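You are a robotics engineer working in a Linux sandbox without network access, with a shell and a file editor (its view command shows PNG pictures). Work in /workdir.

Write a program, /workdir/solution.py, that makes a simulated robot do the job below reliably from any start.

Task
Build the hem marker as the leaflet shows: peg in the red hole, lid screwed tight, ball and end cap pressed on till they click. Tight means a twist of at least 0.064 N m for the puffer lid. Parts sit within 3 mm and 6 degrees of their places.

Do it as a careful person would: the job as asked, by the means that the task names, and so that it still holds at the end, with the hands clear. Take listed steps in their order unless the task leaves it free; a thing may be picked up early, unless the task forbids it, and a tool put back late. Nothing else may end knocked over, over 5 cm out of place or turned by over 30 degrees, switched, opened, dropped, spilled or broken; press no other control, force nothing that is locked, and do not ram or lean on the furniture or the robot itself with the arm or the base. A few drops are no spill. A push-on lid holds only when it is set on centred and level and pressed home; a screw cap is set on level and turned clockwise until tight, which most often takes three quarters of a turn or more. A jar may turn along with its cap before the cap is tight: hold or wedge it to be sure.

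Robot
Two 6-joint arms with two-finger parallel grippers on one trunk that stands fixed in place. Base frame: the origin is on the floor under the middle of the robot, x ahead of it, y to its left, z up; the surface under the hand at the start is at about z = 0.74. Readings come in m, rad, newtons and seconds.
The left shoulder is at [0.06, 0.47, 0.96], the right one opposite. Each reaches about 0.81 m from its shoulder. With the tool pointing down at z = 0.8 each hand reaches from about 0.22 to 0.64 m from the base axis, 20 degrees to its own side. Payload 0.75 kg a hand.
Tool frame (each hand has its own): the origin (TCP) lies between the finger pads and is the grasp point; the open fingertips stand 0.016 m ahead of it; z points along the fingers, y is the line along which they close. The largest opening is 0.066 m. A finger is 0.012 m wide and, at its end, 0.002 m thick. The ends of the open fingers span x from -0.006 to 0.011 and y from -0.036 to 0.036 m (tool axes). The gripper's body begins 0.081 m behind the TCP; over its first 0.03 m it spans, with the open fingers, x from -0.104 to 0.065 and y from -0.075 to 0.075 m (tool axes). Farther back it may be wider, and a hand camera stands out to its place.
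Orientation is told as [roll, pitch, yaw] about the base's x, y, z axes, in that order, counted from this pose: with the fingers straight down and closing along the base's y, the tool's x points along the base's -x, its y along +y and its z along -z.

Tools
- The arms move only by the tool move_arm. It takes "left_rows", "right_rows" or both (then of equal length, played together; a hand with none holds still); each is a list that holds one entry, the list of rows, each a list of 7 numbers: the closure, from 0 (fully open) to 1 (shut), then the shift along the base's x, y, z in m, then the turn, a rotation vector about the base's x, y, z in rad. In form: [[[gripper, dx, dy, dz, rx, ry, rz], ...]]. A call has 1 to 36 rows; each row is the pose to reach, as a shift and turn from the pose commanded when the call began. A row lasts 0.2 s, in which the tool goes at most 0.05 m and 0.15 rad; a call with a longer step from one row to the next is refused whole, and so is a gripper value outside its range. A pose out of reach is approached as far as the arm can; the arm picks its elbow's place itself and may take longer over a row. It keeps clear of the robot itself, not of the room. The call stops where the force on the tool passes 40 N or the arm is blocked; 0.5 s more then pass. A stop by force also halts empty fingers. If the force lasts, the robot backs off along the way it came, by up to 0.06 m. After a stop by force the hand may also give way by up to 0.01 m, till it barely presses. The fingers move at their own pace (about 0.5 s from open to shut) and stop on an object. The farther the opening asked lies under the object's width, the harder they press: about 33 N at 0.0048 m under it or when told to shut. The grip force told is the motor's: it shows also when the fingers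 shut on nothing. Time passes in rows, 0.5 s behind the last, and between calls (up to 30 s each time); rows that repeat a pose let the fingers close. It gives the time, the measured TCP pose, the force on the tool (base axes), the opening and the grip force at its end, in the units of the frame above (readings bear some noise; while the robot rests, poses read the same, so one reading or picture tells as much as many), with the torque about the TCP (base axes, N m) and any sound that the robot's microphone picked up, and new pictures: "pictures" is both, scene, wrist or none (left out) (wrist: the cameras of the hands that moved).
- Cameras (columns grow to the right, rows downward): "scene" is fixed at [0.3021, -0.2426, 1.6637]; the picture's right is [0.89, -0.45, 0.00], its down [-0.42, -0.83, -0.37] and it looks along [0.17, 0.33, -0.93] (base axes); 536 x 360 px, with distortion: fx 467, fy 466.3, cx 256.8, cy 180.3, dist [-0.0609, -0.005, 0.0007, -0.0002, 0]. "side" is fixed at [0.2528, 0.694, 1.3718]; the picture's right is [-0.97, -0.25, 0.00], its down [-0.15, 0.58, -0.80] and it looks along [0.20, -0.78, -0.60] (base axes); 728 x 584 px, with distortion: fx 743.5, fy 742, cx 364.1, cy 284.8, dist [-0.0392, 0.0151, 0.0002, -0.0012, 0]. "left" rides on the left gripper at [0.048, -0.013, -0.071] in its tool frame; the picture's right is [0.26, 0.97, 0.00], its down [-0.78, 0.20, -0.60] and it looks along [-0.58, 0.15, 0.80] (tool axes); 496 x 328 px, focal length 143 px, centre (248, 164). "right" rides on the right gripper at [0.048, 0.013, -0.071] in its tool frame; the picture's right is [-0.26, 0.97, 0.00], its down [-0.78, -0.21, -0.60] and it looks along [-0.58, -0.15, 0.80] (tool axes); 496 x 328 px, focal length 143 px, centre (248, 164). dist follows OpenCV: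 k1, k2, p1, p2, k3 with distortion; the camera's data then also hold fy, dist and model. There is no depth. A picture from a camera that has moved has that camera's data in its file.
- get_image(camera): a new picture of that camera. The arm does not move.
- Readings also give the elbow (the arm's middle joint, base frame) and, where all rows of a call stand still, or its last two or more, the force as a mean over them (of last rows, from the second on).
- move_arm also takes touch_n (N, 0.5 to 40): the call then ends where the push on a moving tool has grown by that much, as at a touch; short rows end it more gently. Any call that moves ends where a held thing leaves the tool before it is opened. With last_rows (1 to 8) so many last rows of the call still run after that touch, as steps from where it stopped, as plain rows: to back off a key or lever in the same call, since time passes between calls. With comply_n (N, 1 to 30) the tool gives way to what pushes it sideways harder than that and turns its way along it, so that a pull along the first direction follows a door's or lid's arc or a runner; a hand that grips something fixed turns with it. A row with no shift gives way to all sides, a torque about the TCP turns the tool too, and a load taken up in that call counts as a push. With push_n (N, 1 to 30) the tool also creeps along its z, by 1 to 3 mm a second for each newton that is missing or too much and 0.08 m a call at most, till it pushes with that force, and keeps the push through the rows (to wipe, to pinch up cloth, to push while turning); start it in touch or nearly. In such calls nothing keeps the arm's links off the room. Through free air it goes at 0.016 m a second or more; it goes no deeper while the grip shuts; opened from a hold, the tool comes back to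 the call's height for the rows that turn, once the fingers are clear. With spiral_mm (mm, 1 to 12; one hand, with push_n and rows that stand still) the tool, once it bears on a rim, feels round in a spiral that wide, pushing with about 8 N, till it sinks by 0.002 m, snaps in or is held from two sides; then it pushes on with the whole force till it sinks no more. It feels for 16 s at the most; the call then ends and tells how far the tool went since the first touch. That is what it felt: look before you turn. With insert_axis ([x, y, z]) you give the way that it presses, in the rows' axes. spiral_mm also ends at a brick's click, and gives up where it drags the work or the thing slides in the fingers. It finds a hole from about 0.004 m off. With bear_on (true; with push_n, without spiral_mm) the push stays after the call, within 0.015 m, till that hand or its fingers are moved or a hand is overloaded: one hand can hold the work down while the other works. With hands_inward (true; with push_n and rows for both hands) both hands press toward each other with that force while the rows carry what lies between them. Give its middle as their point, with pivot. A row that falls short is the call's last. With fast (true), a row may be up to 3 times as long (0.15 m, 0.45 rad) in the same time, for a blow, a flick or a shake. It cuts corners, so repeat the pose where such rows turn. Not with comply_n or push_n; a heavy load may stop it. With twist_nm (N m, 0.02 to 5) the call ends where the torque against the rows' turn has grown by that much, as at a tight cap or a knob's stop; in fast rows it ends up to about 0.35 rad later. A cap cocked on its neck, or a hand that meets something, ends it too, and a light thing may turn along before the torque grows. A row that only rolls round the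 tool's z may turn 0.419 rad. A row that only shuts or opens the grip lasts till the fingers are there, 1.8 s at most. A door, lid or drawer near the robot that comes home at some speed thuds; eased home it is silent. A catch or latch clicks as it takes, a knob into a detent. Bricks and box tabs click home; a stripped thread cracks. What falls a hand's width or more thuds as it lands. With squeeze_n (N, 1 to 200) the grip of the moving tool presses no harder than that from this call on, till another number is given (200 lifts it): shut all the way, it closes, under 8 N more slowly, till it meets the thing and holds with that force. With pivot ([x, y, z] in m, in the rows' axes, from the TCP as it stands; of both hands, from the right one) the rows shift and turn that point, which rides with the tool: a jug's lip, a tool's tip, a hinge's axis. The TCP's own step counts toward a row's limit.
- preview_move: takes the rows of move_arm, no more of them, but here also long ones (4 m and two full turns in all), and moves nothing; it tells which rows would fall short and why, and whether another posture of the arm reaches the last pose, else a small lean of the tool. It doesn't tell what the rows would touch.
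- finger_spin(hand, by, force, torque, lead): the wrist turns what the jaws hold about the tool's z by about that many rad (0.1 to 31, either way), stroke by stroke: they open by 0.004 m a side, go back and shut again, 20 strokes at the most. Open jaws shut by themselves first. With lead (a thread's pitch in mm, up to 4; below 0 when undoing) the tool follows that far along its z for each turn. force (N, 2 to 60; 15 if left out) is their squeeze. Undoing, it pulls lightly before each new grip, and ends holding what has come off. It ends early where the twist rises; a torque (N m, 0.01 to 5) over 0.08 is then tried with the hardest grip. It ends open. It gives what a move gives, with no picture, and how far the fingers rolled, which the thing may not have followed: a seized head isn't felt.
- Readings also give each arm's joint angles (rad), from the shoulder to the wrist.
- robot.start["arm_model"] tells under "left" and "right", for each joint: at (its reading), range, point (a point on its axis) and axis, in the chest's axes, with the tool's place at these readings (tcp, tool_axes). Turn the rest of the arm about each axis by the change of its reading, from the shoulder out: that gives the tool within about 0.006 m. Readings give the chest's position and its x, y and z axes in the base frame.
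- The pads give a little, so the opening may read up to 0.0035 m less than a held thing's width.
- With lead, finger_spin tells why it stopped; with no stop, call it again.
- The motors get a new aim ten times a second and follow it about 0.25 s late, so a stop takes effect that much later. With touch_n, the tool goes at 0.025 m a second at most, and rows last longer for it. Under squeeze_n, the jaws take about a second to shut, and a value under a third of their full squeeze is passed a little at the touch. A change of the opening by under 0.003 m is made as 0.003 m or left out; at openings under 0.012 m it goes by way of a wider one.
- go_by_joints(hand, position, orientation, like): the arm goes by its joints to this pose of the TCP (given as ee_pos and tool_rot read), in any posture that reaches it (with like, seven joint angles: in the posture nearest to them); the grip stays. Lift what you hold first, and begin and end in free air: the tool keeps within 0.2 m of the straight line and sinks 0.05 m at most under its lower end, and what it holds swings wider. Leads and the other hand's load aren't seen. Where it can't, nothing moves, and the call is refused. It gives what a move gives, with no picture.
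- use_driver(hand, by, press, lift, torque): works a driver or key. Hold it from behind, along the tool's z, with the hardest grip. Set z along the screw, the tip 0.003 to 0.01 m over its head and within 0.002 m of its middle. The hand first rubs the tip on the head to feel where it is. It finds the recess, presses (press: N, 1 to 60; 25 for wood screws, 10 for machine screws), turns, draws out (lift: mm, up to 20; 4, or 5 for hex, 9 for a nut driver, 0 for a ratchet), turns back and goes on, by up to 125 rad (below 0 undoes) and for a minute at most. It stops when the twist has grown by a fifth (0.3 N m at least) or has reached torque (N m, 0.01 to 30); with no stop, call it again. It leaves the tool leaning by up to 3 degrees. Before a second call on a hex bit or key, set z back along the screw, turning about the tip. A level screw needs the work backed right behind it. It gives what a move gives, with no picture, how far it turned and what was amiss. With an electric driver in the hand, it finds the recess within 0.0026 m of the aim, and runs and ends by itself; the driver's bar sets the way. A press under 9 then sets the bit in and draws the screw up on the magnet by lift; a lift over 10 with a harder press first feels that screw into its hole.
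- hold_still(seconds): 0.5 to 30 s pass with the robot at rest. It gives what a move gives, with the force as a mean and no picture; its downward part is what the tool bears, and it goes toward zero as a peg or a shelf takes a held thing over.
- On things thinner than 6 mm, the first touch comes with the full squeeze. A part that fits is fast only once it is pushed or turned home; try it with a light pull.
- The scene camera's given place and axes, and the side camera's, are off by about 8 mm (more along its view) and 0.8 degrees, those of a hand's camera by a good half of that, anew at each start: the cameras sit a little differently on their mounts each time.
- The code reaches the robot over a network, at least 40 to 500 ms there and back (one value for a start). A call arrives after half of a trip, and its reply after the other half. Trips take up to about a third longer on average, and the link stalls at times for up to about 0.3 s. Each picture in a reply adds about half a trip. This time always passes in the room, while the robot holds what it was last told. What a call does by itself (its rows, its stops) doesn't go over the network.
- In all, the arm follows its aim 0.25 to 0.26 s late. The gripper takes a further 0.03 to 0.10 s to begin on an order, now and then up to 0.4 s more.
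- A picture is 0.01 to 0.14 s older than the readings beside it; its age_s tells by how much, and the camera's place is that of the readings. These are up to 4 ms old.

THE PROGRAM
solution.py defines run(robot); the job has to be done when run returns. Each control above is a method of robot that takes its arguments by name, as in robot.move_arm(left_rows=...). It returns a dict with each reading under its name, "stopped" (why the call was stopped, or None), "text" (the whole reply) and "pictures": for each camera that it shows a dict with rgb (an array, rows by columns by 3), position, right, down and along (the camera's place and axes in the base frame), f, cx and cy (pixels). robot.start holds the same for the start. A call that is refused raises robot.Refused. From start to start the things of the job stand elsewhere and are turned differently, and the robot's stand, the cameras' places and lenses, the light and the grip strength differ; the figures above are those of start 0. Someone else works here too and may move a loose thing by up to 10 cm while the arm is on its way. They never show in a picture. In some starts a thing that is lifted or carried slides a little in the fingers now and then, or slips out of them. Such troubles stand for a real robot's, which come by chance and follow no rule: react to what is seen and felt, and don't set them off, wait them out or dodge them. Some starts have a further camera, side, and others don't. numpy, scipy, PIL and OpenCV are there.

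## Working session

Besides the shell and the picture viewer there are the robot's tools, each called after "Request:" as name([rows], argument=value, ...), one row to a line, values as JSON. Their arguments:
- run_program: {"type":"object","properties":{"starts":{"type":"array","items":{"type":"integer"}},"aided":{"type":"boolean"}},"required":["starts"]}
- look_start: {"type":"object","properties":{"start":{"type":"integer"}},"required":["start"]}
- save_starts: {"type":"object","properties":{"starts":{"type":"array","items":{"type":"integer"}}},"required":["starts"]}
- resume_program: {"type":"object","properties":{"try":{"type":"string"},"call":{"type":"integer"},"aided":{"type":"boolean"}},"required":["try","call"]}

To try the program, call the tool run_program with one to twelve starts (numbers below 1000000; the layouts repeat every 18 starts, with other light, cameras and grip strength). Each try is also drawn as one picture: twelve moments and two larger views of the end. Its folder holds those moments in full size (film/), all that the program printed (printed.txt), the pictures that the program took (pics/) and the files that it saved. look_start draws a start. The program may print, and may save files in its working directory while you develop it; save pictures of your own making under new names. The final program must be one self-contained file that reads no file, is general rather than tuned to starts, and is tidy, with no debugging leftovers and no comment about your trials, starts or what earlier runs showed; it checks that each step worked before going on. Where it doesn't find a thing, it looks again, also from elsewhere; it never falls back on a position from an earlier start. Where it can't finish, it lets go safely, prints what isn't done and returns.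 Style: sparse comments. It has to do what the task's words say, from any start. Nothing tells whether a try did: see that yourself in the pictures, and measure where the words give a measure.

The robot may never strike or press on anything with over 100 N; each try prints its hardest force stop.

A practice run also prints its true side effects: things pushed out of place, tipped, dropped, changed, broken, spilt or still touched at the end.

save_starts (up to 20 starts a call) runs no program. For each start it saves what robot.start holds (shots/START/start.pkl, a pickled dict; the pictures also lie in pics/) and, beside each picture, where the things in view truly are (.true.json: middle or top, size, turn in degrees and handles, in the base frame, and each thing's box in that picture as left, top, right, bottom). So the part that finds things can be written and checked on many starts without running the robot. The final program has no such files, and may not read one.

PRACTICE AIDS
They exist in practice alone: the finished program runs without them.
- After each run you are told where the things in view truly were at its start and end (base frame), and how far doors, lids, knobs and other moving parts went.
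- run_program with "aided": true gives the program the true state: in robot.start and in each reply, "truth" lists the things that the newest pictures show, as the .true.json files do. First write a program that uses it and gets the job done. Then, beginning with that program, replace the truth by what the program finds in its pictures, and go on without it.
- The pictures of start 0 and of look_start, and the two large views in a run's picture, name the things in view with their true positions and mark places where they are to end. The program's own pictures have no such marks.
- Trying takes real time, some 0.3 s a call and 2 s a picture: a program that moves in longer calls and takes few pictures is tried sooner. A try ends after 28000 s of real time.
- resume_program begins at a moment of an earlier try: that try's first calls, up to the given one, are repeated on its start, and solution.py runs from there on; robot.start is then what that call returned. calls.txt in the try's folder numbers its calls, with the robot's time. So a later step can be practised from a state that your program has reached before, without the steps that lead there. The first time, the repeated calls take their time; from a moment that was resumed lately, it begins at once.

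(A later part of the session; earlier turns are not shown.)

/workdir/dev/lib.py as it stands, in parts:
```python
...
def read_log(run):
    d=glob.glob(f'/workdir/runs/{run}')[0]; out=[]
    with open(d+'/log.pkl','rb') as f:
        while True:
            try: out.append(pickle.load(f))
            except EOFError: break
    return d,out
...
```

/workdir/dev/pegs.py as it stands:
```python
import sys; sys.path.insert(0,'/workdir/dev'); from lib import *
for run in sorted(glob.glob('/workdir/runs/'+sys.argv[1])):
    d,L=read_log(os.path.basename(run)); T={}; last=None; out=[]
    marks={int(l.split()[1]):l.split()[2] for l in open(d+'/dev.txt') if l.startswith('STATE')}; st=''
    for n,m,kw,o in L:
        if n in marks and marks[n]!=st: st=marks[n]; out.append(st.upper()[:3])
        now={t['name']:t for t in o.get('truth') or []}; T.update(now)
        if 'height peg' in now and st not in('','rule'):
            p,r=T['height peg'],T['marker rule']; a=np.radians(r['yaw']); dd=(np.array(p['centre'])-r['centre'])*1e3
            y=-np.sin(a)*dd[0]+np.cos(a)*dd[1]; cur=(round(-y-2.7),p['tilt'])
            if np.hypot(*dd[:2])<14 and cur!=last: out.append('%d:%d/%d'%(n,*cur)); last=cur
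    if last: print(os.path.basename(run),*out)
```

```bash
cd /workdir && cat dev/lg.sh dev/x_rec.py dev/x_dev.py dev/x_try.py dev/drift.py dev/calls.py && python3 dev/pegs.py '024*' | tail -40
```

```text
#!/bin/bash
# lg.sh RUN [grep -v pattern]
cat /workdir/runs/$1/dev.txt | sed -E 's/([0-9])\.( |\])/\1\2/g; s/  +/ /g; s/\[ /[/g; s/ \]/]/g; s/-0([] ])/0\1/g' | grep -v -E "${2:-^STATE}" | cut -c1-${3:-200}
import pickle, time
class Recorder:
    def __init__(s,robot):
        s.robot,s.Refused,s.start,s.n=robot,robot.Refused,robot.start,0; s.file=open('log.pkl','wb'); s.truth={}; s.keep('start',{},robot.start)
    def keep(s,name,kw,o):
        for t in o.get('truth') or []: s.truth[t['name']]=t
        pickle.dump((s.n,name,kw,{**o,'pictures':{c:{k:v for k,v in p.items() if k!='rgb'} for c,p in o.get('pictures',{}).items()}}),s.file); s.file.flush(); s.last=o; s.clock=o.get('clock',s.__dict__.get('clock'))
    def __getattr__(s,name):
        def call(**kw):
            s.n+=1; o=getattr(s.robot,name)(**kw); s.keep(name,kw,o); return o
        return call
import os, sys, types, io, traceback
if __name__ not in sys.modules or sys.modules[__name__].__dict__ is not globals():
    _m=types.ModuleType(__name__); _m.__dict__.update(globals()); sys.modules[__name__]=_m
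NM={'foot':'marker foot','rule':'marker rule','peg':'height peg','slider':'marker slider','puffer':'chalk puffer','cartridge':'chalk cartridge','lid':'puffer lid','ball':'puffer ball','cap':'end cap','leaflet':'hem marker leaflet','rest':'rule rest'}
np.set_printoptions(suppress=True, precision=1, linewidth=200)
_LOG=[None]
def log(*a):
    if _LOG[0] is None: _LOG[0]=open('dev.txt','w')
    print(*a,file=_LOG[0],flush=True)
def save_state(w,tag):
    class P(pickle.Pickler):
        def persistent_id(s,o):
            if isinstance(o,Kind): return ('kind',next(n for n,p in w.parts.items() if p.kind is o))
            if isinstance(o,type) and o.__module__==__name__: return ('cls',o.__name__)
    state={k:v for k,v in vars(w).items() if k not in('robot','views','outlines','survey')}
    with open(f'state_{w.robot.n}.pkl','wb') as f: P(f).dump(state)
    log('STATE',w.robot.n,tag)
def load_state(path,cls,robot):
    kinds=make_kinds()
    class U(pickle.Unpickler):
        def persistent_load(s,k): return kinds[k[1]] if k[0]=='kind' else globals()[k[1]]
    w=cls.__new__(cls); w.rng=np.random.default_rng(0); vars(w).update(U(open(path,'rb')).load()); w.robot=robot; w.views=[]; w.outlines=[]
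    return w
def overlay(view,outlines,s=2,g=0.7):
    im=cv2.resize(view.rgb.clip(0,255),None,fx=s,fy=s,interpolation=cv2.INTER_CUBIC).clip(0,255); im=(255*(im/255.)**g).astype(np.uint8)
    for o in outlines:
        if o.view is view:
            o.place(o.body.world()); uv=np.round(o.uv*s+(s-1)/2).astype(int); hit=(np.abs(o.misses()[0])<0.9)&(o.trust>0.25*o.weight)
            im[uv[:,1].clip(0,len(im)-1),uv[:,0].clip(0,im.shape[1]-1)]=np.where(hit[:,None],(0,255,255),(255,0,255))
    return im[...,::-1]
def dev(base):
  class Dev(base):
    def look(s,*names):
        super().look(*names)
        for n,v in zip(names,s.views): cv2.imwrite(f'look_{s.robot.n:03d}_{n}.png',overlay(v,s.outlines))
        log(s.robot.n,'look',*[n[0] for n in names],' '.join('%s %.2f/%d'%(n[:3],*s.seen(p)) for n,p in s.parts.items() if s.seen(p)[1]>15),*['MISSING '+p.name for p in s.loose() if not p.known])
    def note(s,reply,*a,**k):
        t=reply['text']
        if reply['stopped'] or any(x in t for x in('click','thud','crack','sound','hear')): log(s.robot.n,'REPLY',(reply['stopped'] or '').split(';')[0].split('): ')[-1][:45],[l for l in t.split('\n') if any(x in l for x in('click','thud','crack','sound','hear'))])
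        return super().note(reply,*a,**k)
    def pick(s,arm,part,T,g):
        log(s.robot.n,'PICK',part.name,arm.side,'z',(T@g.T)[:3,2].round(1),'at',T[:3,3]*1e3,'t %.0f cpu %.0f'%(s.robot.clock,time.process_time())); super().pick(arm,part,T,g)
        log(s.robot.n,'held',gap(g.T,inv(part.T))*np.r_[[1e3]*3,[1/DEG]*3],'width %.1f'%(arm.width*1e3))
    def put(s,arm,T):
        log(s.robot.n,'PUT',arm.held.name,T[:3,3]*1e3,'up',T[2,:3]); super().put(arm,T)
    def drag(s,arm,g,T):
        f=lambda T:'%d,%d,%d'%(T[0,3]*1e3,T[1,3]*1e3,heading(T[:,0])/DEG)
        log(s.robot.n,'DRAG',arm.side,f(s.parts['foot'].world()),'->',f(T)); super().drag(arm,g,T); log('   got',f(s.parts['foot'].world()))
    def advance(s,mate):
        save_state(s,mate.name)
        try: return super().advance(mate)
        except Trouble as t:
            log(s.robot.n,'TROUBLE',t,tr(s,mate.name)); s.__dict__.setdefault('bad',[]).append(mate.name)
            if s.bad.count(mate.name)>=MOST: raise RuntimeError('too many troubles: '+str(t))
            raise
    def push_peg(s):
        n=s.robot.n; super().push_peg(); f=Fitting(s,s.arms[0],PEG,np.eye(4)); log(n,'POKE out %.1f q%.2f'%(f.out()*1e3,s.seen(s.parts['peg'])[0]),s.parts['peg'].done,tr(s,'peg','rule'))
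    def lean(s,arm,aim):
        r=super().lean(arm,aim); log(s.robot.n,'   lean',arm.side[0],'F',np.round(r[arm.side+'_wrist_force']),tr(s,*([arm.held.name] if arm.held else ['peg']))); return r
    def anchor(s,arm,aim):
        q=arm.hand.T; super().anchor(arm,aim); log(s.robot.n,'anchor',offset(q,arm.hand.T)[:3]*1e3,s.robot.last['stopped'])
  return Dev

class Fitting(Fitting):
    def tell(s,what):
        T,home=s.part.world(),s.host.world()@s.mate.home; miss=s.tip()-apply(home,s.mate.tip); side=home[:3,:3].T@(miss+s.way()*s.out())
        slant=rotvec(swing(home[:3,2],T[:3,2])) if s.part.kind.round else offset(home,T)[3:]
        log(s.shop.robot.n,'  ',s.mate.name,what,'side',side[:2]*1e3,'past %.1f'%((s.mate.depth-s.out())*1e3),'out %.1f'%(s.out()*1e3),'slant',slant/DEG)
    def watch(s): super().watch(); s.tell('seen')
    def feed(s,out,radius,force,*a,**k):
        super().feed(out,radius,force,*a,**k); s.tell('feed(%.1f r%.1f f%.1f) F%s'%(out*1e3,radius*1e3,force,np.round(s.shop.robot.last[s.arm.side+'_wrist_force'])))
    def release(s):
        try: super().release()
        finally: s.tell('FREE q%.2f %s'%(s.shop.seen(s.part)[0],tr(s.shop,s.mate.name,s.mate.host)))
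    def carry_out(s):
        log(s.shop.robot.n,'FIT',s.mate.name,s.arm.side,'tool z',s.tool(0)[:3,2]); super().carry_out()
def tr(w,*names):
    T=w.robot.truth; return ' | '.join('%s %s y%d t%s'%(n[:3],(np.array(T[NM[n]]['centre'])*1e3).astype(int),T[NM[n]]['yaw'],T[NM[n]].get('tilt')) for n in names if NM[n] in T)
class Screwing(Screwing):
    def sweep(s,end,force=0.0,**k):
        r=super().sweep(end,force,**k)
        if force: log(s.shop.robot.n,'   stroke %d/%d'%(s.angle()/DEG,s.span/DEG),'out %.1f'%(s.out()*1e3),'tq %d'%(r[s.arm.side+'_wrist_torque'][2]*1e3),'w%.1f'%(s.arm.width*1e3),tr(s.shop,'lid','foot'))
        return r
    def carry_out(s):
        log('SCREW',s.arm.side,s.tool(0)[:3,2]); return super().carry_out()
MOST=5; RESUME=None
def run(robot):
    r=Recorder(robot); t0=time.time()
    if RESUME: w=load_state(RESUME,dev(Fitter),r); r.n=int(RESUME.split('_')[-1][:-4]); w.survey=lambda:None; w.bad=[]
    else: w=dev(Fitter)(r)
    try: w.build(); w.finish()
    except RuntimeError as e: print(e)
    except Exception:
        log(traceback.format_exc()); print(traceback.format_exc().splitlines()[-1])
    log('END calls',r.n,'cpu %.0f'%time.process_time(),[m.name for m in MATES if not w.parts[m.name].done])
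"""drift.py RUN... : integrates the rows and prints where the reading differs from the commanded pose"""
from rp import *
import re,collections
for run in sys.argv[1:]:
    d,L=read_log(run); cmd={}; out=[]; texts=collections.Counter(); last={}
    for n,m,kw,o in L:
        if m=='go_by_joints': cmd[kw['hand']]=read_pose({'x_tool_rot':kw['orientation'],'x_ee_pos':kw['position']},'x')
        if m=='move_arm':
            s='left' if 'left_rows' in kw else 'right'; r=np.array(kw[s+'_rows'][0][-1]); T=cmd[s]; cmd[s]=frame(T[:3,3]+r[1:4],turn(r[4:])@T[:3,:3])
            if o['stopped']: cmd[s]=read_pose(o,s)
            e=offset(cmd[s],read_pose(o,s))*np.r_[[1e3]*3,[1/DEG]*3]
            if len(sys.argv)==2 and (n%12==0 or norm(e[:3]-last.get(s,e[:3]))>14): out.append('%d%s[%d %d %d|%.0f]'%(n,s[0],*e[:3],norm(e[3:])))
            last[s]=e[:3]
        for l in o.get('text','').split('\n'):
            if not re.match(r'(left|right|clock|chest|picture)',l): texts[re.sub(r'-?[\d.]+','#',l)[:150]]+=1
    print(run,*out); print(*texts.items(),sep='\n')
import sys; sys.path.insert(0,'/workdir/dev')
from lib import *
d,L=read_log(sys.argv[1]); a,b=int(sys.argv[2]),int(sys.argv[3]); np.set_printoptions(precision=1); names=sys.argv[4:]; last={}
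for n,m,kw,o in L:
    tr=''
    for t in o.get('truth') or []:
        if any(x in t['name'].split()[-1] for x in names) and t!=last.get(t['name']): tr+=' | %s %s %d %s'%(t['name'].split()[-1],(np.array(t['centre'])*1e3).astype(int),t['yaw'],t.get('tilt')); last[t['name']]=t
    if a<=n<=b and (m!='get_image' or tr):
        s=next((k[:-5] for k in kw if k.endswith('_rows') and k!='last_rows'),kw.get('hand'))
        if s: r=np.array(kw[s+'_rows'][0]) if m=='move_arm' else np.zeros((1,7)); print(n,s[0],len(r),'g%.2f'%r[-1,0],r[-1,1:4]*1e3,'->',np.array(o[s+'_ee_pos'])*1e3,'w%.1f'%(o[s+'_width']*1e3),'F',np.array(o.get(s+'_mean force',o[s+'_wrist_force'])).round(),o['stopped'] or '',tr)
        else: print(n,m,tr)
024_start36 RUL PEG 215:1/91 219:1/85 SLI 246:0/85 249:1/86 252:1/85 255:0/85 258:1/84 262:1/86 273:2/86 275:1/85 PUF 332:1/84 350:2/85 351:1/86 CAR 378:2/86 392:1/86 393:2/87 394:1/86 LID 416:1/85 418:1/84 421:2/85 424:2/86 428:3/86 439:2/86 440:1/86 451:2/86 452:1/86 457:2/87 458:2/86 468:1/86 479:2/87 480:1/86 484:2/86 485:1/87 486:2/86 495:2/87 496:1/86 507:2/87 508:1/86 512:2/86 524:1/86 534:2/86 535:1/86 540:2/86 561:1/86 562:2/85 563:1/85 567:2/85 568:2/86 588:1/85 590:2/86 598:3/86 599:2/86 BAL 621:1/85 624:1/84 633:1/85 634:2/85 640:1/85 650:2/86 651:2/87 652:1/86 674:1/85 676:1/86 682:1/87 685:2/87 687:1/86 688:2/86 701:3/86 704:2/86 705:1/87 706:2/86 CAP 727:1/86 734:1/85 750:1/86 752:2/86
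024_start38 RUL PEG 121:1/89 125:1/86 SLI 156:1/85 166:1/84 172:1/85 184:1/86 185:1/91 186:1/85 PUF 208:2/85 211:1/85 225:1/86 226:0/91 227:1/86 CAR 266:1/89 267:1/91 268:1/86 LID 293:2/86 302:1/86 303:1/90 313:1/86 315:1/85 319:2/86 329:1/86 330:1/88 331:1/86 341:1/85 346:2/85 347:2/86 348:2/85 356:1/86 357:1/89 358:1/86 368:1/85 383:1/86 384:1/88 385:1/86 394:1/85 395:2/86 396:2/85 410:1/86 411:2/87 412:1/86 421:2/86 430:1/89 431:1/91 432:1/90 BAL 457:1/85 458:2/86 468:2/87 470:2/86 474:1/86 483:2/86 484:1/88 485:1/89 CAP 515:1/87 517:1/86 518:0/84 523:0/83 526:1/86 529:2/86 532:2/87 533:1/86 535:1/85 540:1/86 541:2/86 545:1/86
024_start39 RUL PEG 120:1/90 123:1/89 124:1/86 SLI 147:1/85 153:1/84 156:1/85 159:1/84 165:1/85 167:0/85 168:1/85 180:1/86 181:1/85 PUF 220:1/84 223:2/84 224:1/84 238:2/86 239:1/86 CAR 266:1/85 269:1/84 285:1/85 286:1/86 LID 311:2/85 312:2/86 313:1/84 319:2/85 320:2/86 324:3/86 328:2/85 329:3/85 331:2/85 342:2/86 355:3/87 356:3/86 361:3/87 371:2/86 372:1/86 384:2/86 390:2/87 391:2/86 400:1/87 401:1/86 412:2/86 418:1/86 419:2/86 429:1/87 430:1/86 440:1/85 441:2/86 458:1/87 459:1/86 469:1/85 475:2/85 477:2/86 486:1/86 496:2/86 497:2/85 498:2/86 508:1/86 BAL 532:1/85 536:1/86 539:2/86 544:2/85 553:2/86 554:1/87 555:1/86 CAP 579:1/85 599:1/86
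024_start40 RUL PEG 235:1/90 238:1/89 239:1/85 240:1/86 SLI 267:1/85 280:0/86 283:1/85 296:1/86 PUF
024_start41 RUL PEG 102:1/89 106:0/86 SLI 131:1/86 134:0/85 143:0/84 146:0/85 147:1/86 156:1/91 158:1/86 PUF 182:0/84 185:1/85 202:1/86 203:1/87 204:2/86 CAR 227:1/85 234:2/85 245:2/86 246:1/90 247:2/86 LID 278:1/86 290:2/86 291:1/87 292:2/86 301:1/86 302:2/86 307:1/85 308:1/86 317:2/86 318:1/91 319:1/90 328:1/88 329:2/86 330:1/86 344:1/87 345:1/89 346:2/86 357:1/85 362:2/86 363:1/86 372:1/91 373:1/90 382:1/89 383:1/88 384:1/87 388:1/86 389:1/85 398:1/88 399:1/90 400:1/89 409:1/88 410:2/86 411:1/86 415:1/85 416:1/86 425:1/91 427:1/90 435:1/86 436:2/85 441:2/86 442:1/83 443:2/86 451:1/89 452:1/91 453:1/90 461:1/88 462:1/85 468:1/83 469:1/85 477:2/86 478:1/91 479:1/89 487:0/89 488:0/84 489:1/85 494:1/83 495:1/86 503:2/86 504:1/87 505:1/86 514:0/82 515:2/86 520:2/85 521:2/86 530:1/91 531:1/90 540:0/83 541:1/85 546:0/83 547:2/85 555:1/86 556:1/88 557:1/86 565:1/85 566:1/83 567:2/85 571:2/86 572:1/83 573:2/86 581:1/86 582:1/90 583:1/89 593:1/88 594:0/85 595:1/85 604:1/86 605:1/91 606:1/90 BAL 648:0/85 649:1/85 657:1/84 658:1/85 661:1/84 664:1/85 665:2/85 666:2/84 672:2/85 673:2/84 674:2/85 698:3/85 699:3/84 700:2/84 714:3/86 715:2/86 716:2/85 CAP 739:1/85 742:2/85 743:2/86 744:1/86 745:2/85 747:2/86 748:2/85 764:2/86
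024_start42 RUL PEG 125:1/91 129:0/85 SLI 156:1/85 168:1/84 172:2/86 181:1/90 182:1/91 183:0/85 PUF 208:0/84 211:2/84 215:1/85 224:2/85 225:2/88 226:2/86 CAR 248:0/85 251:1/85 266:2/91 267:2/90 LID 290:1/86 291:2/85 298:3/85 302:2/85 312:2/86 313:3/86 324:2/86 325:3/86 326:1/86 330:2/86 331:3/86 332:2/86 341:3/86 342:2/88 343:2/86 355:1/86 359:2/86 360:3/86 361:1/85 370:3/86 371:2/86 383:3/86 384:1/86 388:2/86 389:3/86 390:2/86 399:1/86 400:2/87 401:2/86 412:1/86 417:2/86 419:1/86 428:2/86 429:2/91 430:2/90 440:1/86 441:2/85 442:1/85 447:1/86 448:0/85 457:1/86 458:2/86 470:1/85 476:2/85 477:1/85 486:3/86 BAL 530:2/86 532:2/85 534:1/85 535:2/85 538:1/85 539:2/85 540:1/85 546:2/85 547:3/85 548:2/85 555:3/85 556:2/85 572:3/86 575:2/86 576:3/86 577:4/87 579:4/86 583:3/86 596:2/86 597:1/86 CAP 621:1/85 623:1/86 624:1/85 627:1/86 643:2/86 644:1/86
024_start45 RUL PEG 162:0/90 164:1/90 165:0/90 166:1/85 SLI 197:0/84 206:1/84 207:0/86 217:1/86 218:1/91 219:0/86 PUF 241:2/86 257:1/89 258:1/90 259:2/86 CAR 282:1/86 299:2/86 LID 323:1/86 325:1/85 331:2/85 346:2/86 347:1/88 348:2/86 357:1/85 358:1/86 359:1/85 363:2/86 384:1/86 385:2/86 386:1/86 392:2/86 411:1/85 412:1/86 413:1/85 418:2/86 419:1/86 427:1/87 428:1/91 429:1/90 438:1/86 439:2/87 440:1/86 445:2/86 446:1/86 454:1/91 456:1/90 464:2/87 465:2/86 466:1/85 481:1/89 482:1/90 483:2/86 BAL 506:1/85 508:2/85 515:2/84 516:2/85 525:2/86 529:2/87 531:3/87 538:3/86 549:2/86 CAP 572:1/85 575:2/85 578:2/86 579:1/85 595:1/86 596:1/88 597:2/86
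024_start47 RUL PEG 144:1/90 148:1/85 SLI 177:0/85 180:1/84 190:1/85 200:2/86 201:1/86 202:1/85 PUF 244:1/86 257:2/86 258:2/87 259:1/86 CAR 284:2/86 288:1/86 LID 339:2/86 340:1/86 349:2/85 350:1/86 365:2/86 366:1/86 392:2/86 393:1/86 404:2/86 410:1/87 411:2/86 421:1/86 431:2/86 432:1/86 436:2/86 437:1/87 438:2/86 447:1/87 448:1/86 463:2/86 464:2/85 465:2/86 485:1/86 486:3/85 487:2/86 BAL 519:1/86 526:2/86 528:2/85 529:1/85 532:2/85 535:1/85 549:3/86 550:2/86 554:1/88 555:2/86 614:1/85 615:2/86 618:1/86 622:2/86 623:1/86 624:2/86 640:1/86 641:2/86 CAP 670:1/86 679:2/86 695:1/86 697:2/86
024_start48 RUL PEG 158:1/92 162:1/85 SLI 197:0/85 200:0/84 204:1/85 214:1/90 215:1/91 216:1/85 PUF 245:0/85 257:1/86 258:1/87 259:0/85 302:1/84 305:1/85 308:2/85 309:1/85 321:1/86 322:1/87 323:2/86 CAR 346:1/85 349:0/85 352:1/85 363:1/86 364:2/86 365:1/86 LID 418:2/86 431:1/86 432:2/86 433:1/86 443:2/86 447:1/86 448:2/86 456:1/86 457:2/86 458:1/86 468:2/85 472:2/86 481:1/86 482:2/86 483:1/86 493:2/86 510:1/86 519:2/85 524:2/86 535:1/86 549:1/85 550:1/86 559:2/86 560:1/86 583:2/86 584:1/86 611:2/86 612:1/86 623:1/85 630:2/86 631:1/86 BAL 676:1/85 680:1/86 681:1/85 685:2/85 700:2/86 702:1/86 CAP 727:2/86 736:2/87 737:2/86 744:1/86 757:2/86
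024_start50 RUL PEG 152:2/89 156:1/85 SLI 192:1/84 195:1/85 199:2/86 209:1/86 210:1/91 211:1/85 PUF 242:1/84 248:0/84 249:1/84 259:1/86 260:1/90 261:1/86 CAR 284:1/85 303:1/88 304:1/91 305:1/86 LID 328:1/85 331:2/86 332:2/85 344:1/86 345:1/89 346:1/86 355:1/85 371:1/86 372:1/91 373:1/90 381:1/88 382:1/85 387:0/85 388:1/84 397:2/86 398:1/89 399:1/90 408:2/86 410:1/85 424:2/86 425:1/88 426:1/86 435:1/85 436:2/85 441:1/85 443:2/85 451:1/86 452:1/91 453:1/90 462:1/85 470:2/86 478:1/86 479:1/90 488:1/87 489:1/86 490:2/86 494:1/86 495:2/87 496:2/85 504:2/86 505:1/87 506:1/86 BAL 546:2/86 548:1/86 550:1/87 552:2/87 553:1/87 554:1/85 555:1/86 556:2/86 578:2/85 580:3/85 582:2/85 589:3/85 592:2/85 593:3/85 597:2/85 600:3/85 613:3/86 614:1/86 CAP 641:2/86 644:1/86 649:2/85 651:1/85 666:2/86 667:1/90 668:1/88
```

```bash
cd /workdir && for r in runs/024_*; do echo "$r $(grep -c 'out of reach' $r/*.txt | tr '\n' ' ')"; done; ls runs/024_start38 | head -30; tail -40 runs/024_start38/printed.txt
```

```text
runs/024_start36 runs/024_start36/calls.txt:0 runs/024_start36/dev.txt:0 runs/024_start36/printed.txt:0 
runs/024_start37 runs/024_start37/calls.txt:0 runs/024_start37/dev.txt:0 runs/024_start37/printed.txt:0 
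runs/024_start38 runs/024_start38/calls.txt:0 runs/024_start38/dev.txt:0 runs/024_start38/printed.txt:0 
runs/024_start39 runs/024_start39/calls.txt:0 runs/024_start39/dev.txt:0 runs/024_start39/printed.txt:0 
runs/024_start40 runs/024_start40/calls.txt:0 runs/024_start40/dev.txt:0 runs/024_start40/printed.txt:0 
runs/024_start41 runs/024_start41/calls.txt:0 runs/024_start41/dev.txt:0 runs/024_start41/printed.txt:0 
runs/024_start42 runs/024_start42/calls.txt:0 runs/024_start42/dev.txt:0 runs/024_start42/printed.txt:0 
runs/024_start45 runs/024_start45/calls.txt:0 runs/024_start45/dev.txt:0 runs/024_start45/printed.txt:0 
runs/024_start47 runs/024_start47/calls.txt:0 runs/024_start47/dev.txt:0 runs/024_start47/printed.txt:0 
runs/024_start48 runs/024_start48/calls.txt:0 runs/024_start48/dev.txt:0 runs/024_start48/printed.txt:0 
runs/024_start50 runs/024_start50/calls.txt:0 runs/024_start50/dev.txt:0 runs/024_start50/printed.txt:0 
runs/024_start53 runs/024_start53/calls.txt:0 runs/024_start53/dev.txt:0 runs/024_start53/printed.txt:0 
calls.txt
dev.txt
film
film.png
log.pkl
look_011_left.png
look_013_left.png
look_022_right.png
look_024_right.png
look_026_scene.png
look_027_scene.png
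look_029_left.png
look_031_left.png
look_040_left.png
look_043_scene.png
look_045_left.png
look_047_left.png
look_051_left.png
look_054_left.png
look_058_left.png
look_058_right.png
look_061_left.png
look_061_right.png
look_064_left.png
look_064_right.png
look_067_left.png
look_067_right.png
look_070_left.png
look_070_right.png
look_075_left.png
the cap slipped out of the fingers
the cap does not go in
no straight way for the right arm
no straight way for the right arm
no straight way for the right arm
no straight way for the right arm
no straight way for the right arm
no straight way for the right arm
no straight way for the right arm
not done: cap
```

```bash
cd /workdir && dev/lg.sh 024_start38 | tail -75; cat > dev/oor.py <<'E'
"""oor.py GLOB : replies that tell of poses out of reach"""
from rp import *
import glob,re
for d in sorted(glob.glob('/workdir/runs/'+sys.argv[1])):
    run=os.path.basename(d); _,L=read_log(run)
    for n,m,kw,o in L:
        for l in o.get('text','').split('\n'):
            if 'out of reach' in l or 'short by' in l:
                s='left' if 'left_rows' in kw else 'right'
                print(run,n,m,l[:260],o['stopped'],np.round(o[s+'_joint angles'],2),o[s+'_elbow'])
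E
cd dev && python3 oor.py '02[0-4]*'
```

```text
467 lean r F [1 1 16] bal [390 60 903] y172 t3
468 REPLY ['heard: snap']
468 lean r F [1 2 20] bal [390 59 902] y173 t4
469 lean r F [0 -1 3] bal [392 59 904] y172 t4
472 look r l foo 0.92/400 rul 0.93/177 peg 0.86/61 sli 0.87/303 puf 0.85/136 lid 0.90/103 bal 0.75/245
472 ball seen side [0 0.2] past 8.1 out -0.3 slant [0.1 1.1 0.1]
477 look r l foo 0.93/447 rul 0.89/130 peg 0.74/60 sli 0.88/332 puf 0.83/154 lid 0.91/123 bal 0.75/276
477 ball FREE q0.74 bal [394 61 906] y172 t2 | lid [395 62 875] y-179 t2 side [-0.1 0] past 7.8 out -0.0 slant [0.1 0 0]
480 look l foo 0.96/262 rul 0.67/31 peg 0.84/50 sli 0.93/373 puf 0.71/142 lid 0.72/118 bal 0.89/27 cap 0.89/24
482 look l foo 0.98/195 rul 0.46/36 peg 0.90/51 sli 0.92/403 puf 0.58/138 lid 0.74/153 bal 0.84/50 cap 0.89/25
484 lean l F [-3 4 2] peg [454 70 820] y2 t88
486 look l foo 0.97/208 rul 0.74/34 peg 0.79/52 sli 0.92/402 puf 0.56/134 lid 0.65/128 bal 0.85/47 cap 0.93/25
477 POKE out 0.1 q0.36 True peg [454 71 820] y3 t89 | rul [454 67 845] y-177 t1
489 look s foo 0.92/159 rul 0.92/33 sli 0.88/56 puf 0.92/26 lid 0.85/19 bal 1.00/25
489 PICK cap right z [0.1 0.7 -0.7] at [505.3 -149.3 740] t 1351 cpu 96
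491 look r foo 1.00/42 rul 0.99/41 sli 1.00/18 cap 0.95/38
493 look r foo 0.90/41 rul 0.97/50 sli 0.98/20 cap 0.96/46
496 REPLY the held thing left the tool []
496 TROUBLE the cap slipped out of the fingers cap [501 -145 748] y79 t0
497 anchor [0.4 -0.9 -0.8] None
499 look s foo 0.96/160 rul 0.92/33 sli 0.92/60 puf 0.92/26 lid 0.84/18 bal 1.00/25
499 PICK cap right z [0.1 0 -1] at [515.5 -148.3 750.7] t 1378 cpu 97
502 look r foo 0.94/329 rul 0.93/42 cap 0.58/36
504 look r foo 0.91/242 cap 0.52/44
508 look r foo 0.95/333 rul 1.00/20 sli 0.99/30 cap 0.64/38
508 held [8.4 0.6 -7.2 -0.8 -24.1 2.1] width 20.3
508 FIT cap right tool z [0.2 0.9 0.3]
511 look r rul 0.92/73 bal 0.84/113 cap 0.81/36
511 cap seen side [-0.1 0.4] past -18.7 out 25.7 slant [0.4 -0.1 0]
514 look r l foo 0.92/74 rul 0.92/142 peg 0.81/15 sli 0.66/37 bal 0.75/119 cap 0.47/83
514 cap seen side [0.7 0.4] past -16.7 out 23.7 slant [-0.1 0 0]
517 look r l foo 0.96/77 rul 0.87/140 peg 0.92/16 sli 0.55/40 bal 0.96/139 cap 0.53/83
517 cap seen side [1.4 3.6] past -6.8 out 13.8 slant [4.5 -1 0.1]
518 cap feed(6.5 r1.6 f1.0) F[-4 -4 7] side [-2.5 1.8] past -5.2 out 12.2 slant [0.7 -0.7 0]
519 cap feed(6.5 r2.6 f1.5) F[-4 -4 6] side [-4.7 0.7] past -5.5 out 12.5 slant [0.7 -0.5 0]
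520 cap feed(6.5 r3.6 f2.0) F[-4 -6 8] side [-3.6 1.8] past -4.6 out 11.6 slant [0.6 -0.2 0]
522 look r l foo 0.94/82 rul 0.90/150 peg 0.88/18 sli 0.97/51 bal 0.68/143 cap 0.64/74
522 cap seen side [1.8 6.8] past -4.0 out 11.0 slant [0.9 -1.1 0]
525 look r l foo 0.95/77 rul 0.89/129 peg 0.93/19 sli 0.91/63 bal 0.74/132 cap 0.70/72
525 cap seen side [0.4 5.2] past -5.2 out 12.2 slant [1.6 -0.5 0]
526 cap feed(6.5 r1.6 f1.0) F[-3 -3 3] side [0.6 -2.6] past 5.2 out 1.8 slant [-0.4 0 0]
528 look r l foo 0.96/46 rul 0.75/110 sli 0.78/33 bal 0.46/147 cap 0.68/48
528 cap seen side [-4 -11.2] past 6.6 out 0.4 slant [-2.9 1.1 0]
531 look r l foo 0.98/54 rul 0.91/108 peg 0.83/16 sli 0.76/39 bal 0.92/135 cap 0.69/76
531 cap seen side [1.5 -3.2] past -6.6 out 13.6 slant [-1.3 1 0]
532 cap feed(6.5 r1.6 f1.0) F[0 0 6] side [-0.2 -2.3] past -6.1 out 13.1 slant [0.9 -0.5 0]
533 cap feed(6.5 r2.6 f1.5) F[0 -1 6] side [-0.6 -2.2] past -6.6 out 13.6 slant [0.9 -0.1 0]
534 cap feed(6.5 r3.6 f2.0) F[2 2 8] side [-1.2 -0.7] past -5.9 out 12.9 slant [0.9 -0.5 0]
536 look r l foo 0.95/74 rul 0.89/129 peg 0.96/18 sli 0.66/46 bal 0.86/138 cap 0.64/72
536 cap seen side [1.9 2.9] past -5.7 out 12.7 slant [2.3 -1.4 0]
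539 look r l foo 0.95/73 rul 0.81/132 peg 0.98/18 sli 0.97/43 bal 0.93/129 cap 0.55/71
539 cap seen side [-1.4 0.4] past -6.1 out 13.1 slant [10.7 -1.6 0.1]
540 cap feed(6.5 r1.6 f1.0) F[-4 -2 6] side [-3.9 -0.3] past -5.0 out 12.0 slant [0.7 -0.3 0]
541 cap feed(6.5 r2.6 f1.5) F[1 1 0] side [-0.9 -0.5] past -4.6 out 11.6 slant [0.1 -0.6 0]
542 cap feed(6.5 r3.6 f2.0) F[-3 -3 6] side [-1.7 -2.5] past -4.2 out 11.2 slant [0.8 -0.3 0]
544 look r l foo 0.95/62 rul 0.91/108 peg 0.80/16 sli 0.70/41 bal 0.70/129 cap 0.56/69
544 cap seen side [-2.7 -6.3] past -4.4 out 11.4 slant [-2.5 0.5 0]
545 TROUBLE the cap does not go in cap [452 63 966] y-4 t123
545 PUT cap [515 -149.1 750.8] up [1 0 0]
549 look r foo 0.93/344 rul 0.91/56 sli 0.86/107 puf 0.84/45 cap 0.64/37
549 PUT cap [515 -149.1 750.8] up [1 0 0]
551 look r foo 0.98/428 rul 0.97/52 sli 0.85/100 puf 0.95/19 lid 0.86/20 cap 0.95/37
551 PUT cap [515 -149.1 750.8] up [1 0 0]
553 look r foo 0.93/418 rul 1.00/44 sli 0.90/98 puf 0.96/24 lid 0.86/20 cap 0.97/37
553 PUT cap [515 -149.1 750.8] up [1 0 0]
555 look r foo 0.99/403 rul 1.00/33 sli 0.93/103 puf 0.94/30 lid 0.83/22 cap 0.95/37
555 PUT cap [515 -149.1 750.8] up [1 0 0]
557 look r foo 1.00/387 rul 0.95/28 sli 0.96/98 puf 0.97/34 lid 0.85/22 cap 0.95/37
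557 PUT cap [515 -149.1 750.8] up [1 0 0]
559 look r foo 1.00/384 rul 0.89/26 sli 0.92/99 puf 0.93/34 lid 0.76/25 cap 1.00/36
559 PUT cap [515 -149.1 750.8] up [1 0 0]
561 look r foo 1.00/369 sli 0.89/102 puf 0.92/42 lid 0.71/33 bal 1.00/16 cap 1.00/36
561 PUT cap [515 -149.1 750.8] up [1 0 0]
563 look r foo 1.00/364 sli 0.93/99 puf 0.87/41 lid 0.69/32 bal 1.00/16 cap 1.00/37
END calls 563 cpu 139 ['cap']
023_start20 35 move_arm left hand out of reach, approached as far as the arm can: row 4 (row 4: joint 4, 6 at its end (1 is at the shoulder); short by 0.008 m and 0.035 rad) None [ 0.7  0.7  0.   1.8 -3.1  0.2  3.1] [0.2379, 0.311, 1.1519]
023_start20 39 move_arm left hand out of reach, approached as far as the arm can: row 13 (row 13: joint 4, 6 at its end (1 is at the shoulder); short by 0.001 m and 0.07 rad) None [ 0.7  0.7  0.   1.8 -3.1  0.2  3.1] [0.24, 0.3109, 1.1488]
023_start20 40 move_arm left hand out of reach, approached as far as the arm can: row 7 (row 7: joint 4, 6 at its end (1 is at the shoulder); short by 0.001 m and 0.052 rad) None [ 0.7  0.7  0.   1.8 -3.   0.2  3.1] [0.2391, 0.3101, 1.15]
023_start20 43 move_arm left hand out of reach, approached as far as the arm can: row 6 (row 6: joint 2 at its end (1 is at the shoulder); short by 0.006 m and 0.07 rad) None [ 0.8  1.2  0.   0.5 -0.9  1.4  2. ] [0.2779, 0.2599, 1.005]
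023_start20 45 move_arm left hand out of reach, approached as far as the arm can: row 1 (row 1: joint 2 at its end (1 is at the shoulder); short by 0.032 m and 0.122 rad) None [ 0.8  1.2  0.   0.5 -0.9  1.4  2. ] [0.2789, 0.26, 1.0]
023_start20 47 move_arm left hand out of reach, approached as far as the arm can: row 1 (row 1: joint 2 at its end (1 is at the shoulder); short by 0.035 m and 0.14 rad) None [ 0.8  1.2  0.   0.5 -0.9  1.4  2. ] [0.2789, 0.26, 1.0]
023_start20 49 move_arm left hand out of reach, approached as far as the arm can: row 1 (row 1: joint 2 at its end (1 is at the shoulder); short by 0.031 m and 0.14 rad) None [ 0.8  1.2  0.   0.5 -0.9  1.4  2. ] [0.2789, 0.26, 1.0]
023_start29 47 move_arm left hand out of reach, approached as far as the arm can: row 9 (row 9: joint 4, 6 at its end (1 is at the shoulder); short by 0.004 m and 0.052 rad) None [ 0.7  0.7  0.   1.9  3.1  0.2 -3.1] [0.234, 0.314, 1.1569]
023_start29 48 move_arm left hand out of reach, approached as far as the arm can: row 2 (row 2: joint 4, 6 at its end (1 is at the shoulder); short by 0.003 m and 0.035 rad) None [ 0.7  0.7  0.   1.9  3.   0.2 -3.1] [0.234, 0.314, 1.1569]
023_start29 51 move_arm left hand out of reach, approached as far as the arm can: row 27 (row 27: joint 4, 6 at its end (1 is at the shoulder); short by 0.004 m and 0.052 rad) None [ 0.7  0.7  0.   1.9  3.   0.2 -3.1] [0.2358, 0.312, 1.1541]
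023_start29 52 move_arm left hand out of reach, approached as far as the arm can: row 2 (row 2: joint 4, 6 at its end (1 is at the shoulder); short by 0.003 m and 0.035 rad) None [ 0.7  0.7  0.   1.9  3.   0.2 -3.1] [0.2358, 0.312, 1.1541]
023_start30 49 move_arm left hand out of reach, approached as far as the arm can: row 14 (row 14: joint 4, 6 at its end (1 is at the shoulder); short by 0.003 m and 0.035 rad) None [ 0.7  0.8  0.   1.6  3.   0.1 -3. ] [0.2601, 0.308, 1.1248]
023_start30 50 move_arm left hand out of reach, approached as far as the arm can: row 3 (row 3: joint 4, 6 at its end (1 is at the shoulder); short by 0.003 m and 0.035 rad) None [ 0.7  0.8  0.   1.6  3.1  0.1 -3. ] [0.2599, 0.3069, 1.1251]
023_start30 54 move_arm left hand out of reach, approached as far as the arm can: row 7 (row 7: joint 4, 6 at its end (1 is at the shoulder); short by 0.003 m and 0.052 rad) None [ 0.7  0.8  0.   1.6  3.   0.1 -3. ] [0.264, 0.3091, 1.1211]
023_start30 55 move_arm left hand out of reach, approached as far as the arm can: row 5 (row 5: joint 4, 6 at its end (1 is at the shoulder); short by 0.004 m and 0.035 rad) None [ 0.7  0.8  0.   1.6  3.1  0.1 -3.1] [0.2639, 0.3079, 1.1211]
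024_start40 119 move_arm left hand out of reach, approached as far as the arm can: row 7 (row 7: the arm would meet the robot's body; short by 0.008 m and 0.0 rad) None [ 1.2  0.7  0.   1.6 -0.9  1.  -1. ] [0.1421, 0.238, 1.142]
024_start40 321 move_arm left hand out of reach, approached as far as the arm can: row 25 (row 25: the arm would meet the robot's body; short by 0.004 m and 0.0 rad) None [ 1.3  0.9  0.   1.1 -1.   0.8 -1.7] [0.1217, 0.202, 1.0949]
```

```bash
cd /workdir/dev && cat multi.py | head -30; python3 multi.py 3 024_start38:491r 024_start38:493r 024_start38:502r 024_start38:504r 024_start38:508r 024_start38:551r; python3 calls.py 024_start38 489 510 cap; python3 calls.py 024_start38 545 565 cap
```

```text
"""multi.py zoom run:N[l|r|s][@u,v,r] ...  -> v/a.png ; @part centres on the truth position of that part (scene only)"""
import sys,glob,cv2,numpy as np
z=float(sys.argv[1]); ims=[]
for a in sys.argv[2:]:
    r,a=a.split(':'); run=sorted(glob.glob('/workdir/runs/*'+r))[-1]
    a=a.split('@'); box=[int(x) for x in a[1].split(',')] if len(a)>1 else None
    for f in sorted(glob.glob(f'{run}/look_{int(a[0].rstrip("lrs")):03d}_{a[0][-1] if a[0][-1] in "lrs" else ""}*.png')):
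        im=cv2.imread(f)
        if box: im=cv2.warpAffine(im,np.array([[1,0,box[2]-2*box[0]],[0,1,box[2]-2*box[1]]],float),(2*box[2],2*box[2]))
        im=cv2.resize(im,None,fx=z,fy=z,interpolation=cv2.INTER_AREA if z<1 else cv2.INTER_NEAREST); cv2.putText(im,r+' '+f.split('look_')[1][:-4],(3,14),0,0.5,(0,255,255)); ims.append(im)
h,w=max(i.shape[0] for i in ims),max(i.shape[1] for i in ims); c=max(1,min(len(ims),1500//w)); W=np.zeros((-(-len(ims)//c)*h,c*w,3),np.uint8)
for k,im in enumerate(ims): W[k//c*h:k//c*h+im.shape[0],k%c*w:k%c*w+im.shape[1]]=im
cv2.imwrite('/workdir/v/a.png',W)
490 r 29 g0.28 [ 239.   289.8 -237.2] -> [ 504.5 -192.5  796.3] w47.5 F [-4. -2.  2.]  
492 r 6 g0.28 [  2.1  20.5 -17.8] -> [ 506.4 -173.   778. ] w47.5 F [-5. -2.  3.]  
494 r 8 g0.46 [  1.5  13.6 -11.9] -> [ 508.1 -159.6  766.2] w35.4 F [-4. -2.  3.]  
495 r 4 g1.00 [0. 0. 0.] -> [ 508.3 -159.1  765.7] w21.0 F [-3. -2.  2.]   | cap [ 498 -143  748] 81 0
496 r 7 g1.00 [ 0.1 -3.4 39.9] -> [ 509.4 -158.5  796.2] w0.0 F [ 2. -0. -0.] stopped in row 6 (right hand): the held thing left the tool; the commanded pose is now the measured one  | cap [ 501 -145  748] 79 0
497 r 1 g0.00 [0. 0. 0.] -> [ 509.7 -159.3  795.2] w0.0 F [ 2.  1. -1.]  
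498 r 29 g1.00 [-244.5 -322.2  231.4] -> [ 270.8 -475.9 1039. ] w0.0 F [ 4. -0.  1.]  
500 r 29 g0.28 [206.2 181.4 -95.6] -> [ 468.9 -301.3  936.5] w46.8 F [-4. -3. -1.]  
501 r 20 g0.28 [  17.   155.8 -127.3] -> [ 489.7 -147.8  809. ] w46.8 F [-4. -4. -0.]  
503 r 6 g0.28 [  3.1   0.  -27.6] -> [ 492.1 -146.6  781.7] w46.8 F [-5. -5.  0.]  
505 r 8 g0.46 [ -0.7  -6.7 -22.7] -> [ 490.9 -147.4  762.9] w35.8 F [-1. -0.  2.]  
506 r 4 g1.00 [0. 0. 0.] -> [ 491.6 -147.5  762.6] w20.3 F [0. 1. 1.]   | cap [ 502 -145  748] 79 0
507 r 7 g1.00 [ 5.2  6.3 49.4] -> [ 490.8 -147.8  793.2] w20.3 F [-0.  1. -3.]   | cap [ 501 -145  778] 78 0
508 get_image  | cap [ 501 -145  779] 78 0
509 r 35 g1.00 [-82.8 189.3 165.3] -> [419.4  45.8 974.9] w20.2 F [1. 1. 1.]   | cap [399  72 960] 10 107
510 r 10 g1.00 [ 48.4 -17.2  -1.3] -> [468.7  29.5 973.5] w20.3 F [ 1. -1.  2.]   | cap [451  61 964] -2 116
545 r 7 g1.00 [  1.3 -11.5  39.7] -> [468.1  32.7 977.5] w20.3 F [ 6.  6. -3.]   | cap [452  63 966] -4 123
546 l 26 g0.00 [-209.6  428.4   30.5] -> [ 278.1  491.9 1038.1] w65.9 F [ 4. -1.  2.]   | cap [453  62 968] -4 123
547 r 33 g1.00 [  -3.  -135.3 -185.6] -> [ 460.9 -107.2  809.7] w20.3 F [-8. -6.  1.]   | cap [ 463 -105  789] 79 39
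548 r 6 g1.00 [ 35.8 -38.3  -8.1] -> [ 496.9 -146.7  801.2] w20.3 F [-7. -6.  1.]   | cap [ 503 -146  783] 81 31
550 r 12 g1.00 [ -9.4 -10.7   2.3] -> [ 489.9 -153.3  807.5] w20.3 F [-8. -5.  2.]   | cap [ 489 -153  787] 84 51
551 get_image  | cap [ 489 -153  789] 84 51
552 r 7 g1.00 [-0.8 -1.2 -0.5] -> [ 488.5 -154.8  804.8] w20.3 F [4. 1. 0.]   | cap [ 488 -155  784] 84 51
554 r 7 g1.00 [-1.8 -0.7  0.3] -> [ 486.4 -156.2  804.3] w20.3 F [4. 2. 1.]   | cap [ 485 -156  784] 85 52
555 get_image  | cap [ 485 -157  784] 85 52
556 r 7 g1.00 [-1.  -0.5 -0.1] -> [ 485.  -157.4  802.6] w20.3 F [ 4.  3. -0.]   | cap [ 484 -158  782] 85 52
557 get_image  | cap [ 484 -158  782] 85 52
558 r 7 g1.00 [-1.2 -0.6 -0.2] -> [ 484.  -158.1  805.5] w20.3 F [-10.  -6.   0.]   | cap [ 483 -158  785] 85 53
559 get_image  | cap [ 483 -158  785] 85 53
560 r 7 g1.00 [-1.9 -1.1 -0.4] -> [ 481.7 -159.5  805.3] w20.3 F [-7. -4.  2.]   | cap [ 480 -160  785] 86 54
562 r 7 g1.00 [-1.7 -1.2 -0.4] -> [ 481.1 -159.7  805.3] w20.3 F [1. 2. 1.]   | cap [ 479 -160  785] 86 54
```

```bash
cd /workdir/dev && python3 multi.py 2 start38:491r@248,164,120 start38:493r@248,164,120 start38:502r@248,164,120 start38:504r@248,164,120 start38:508r@248,164,120 start38:551r@248,164,120
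```

```text
(no output)
```

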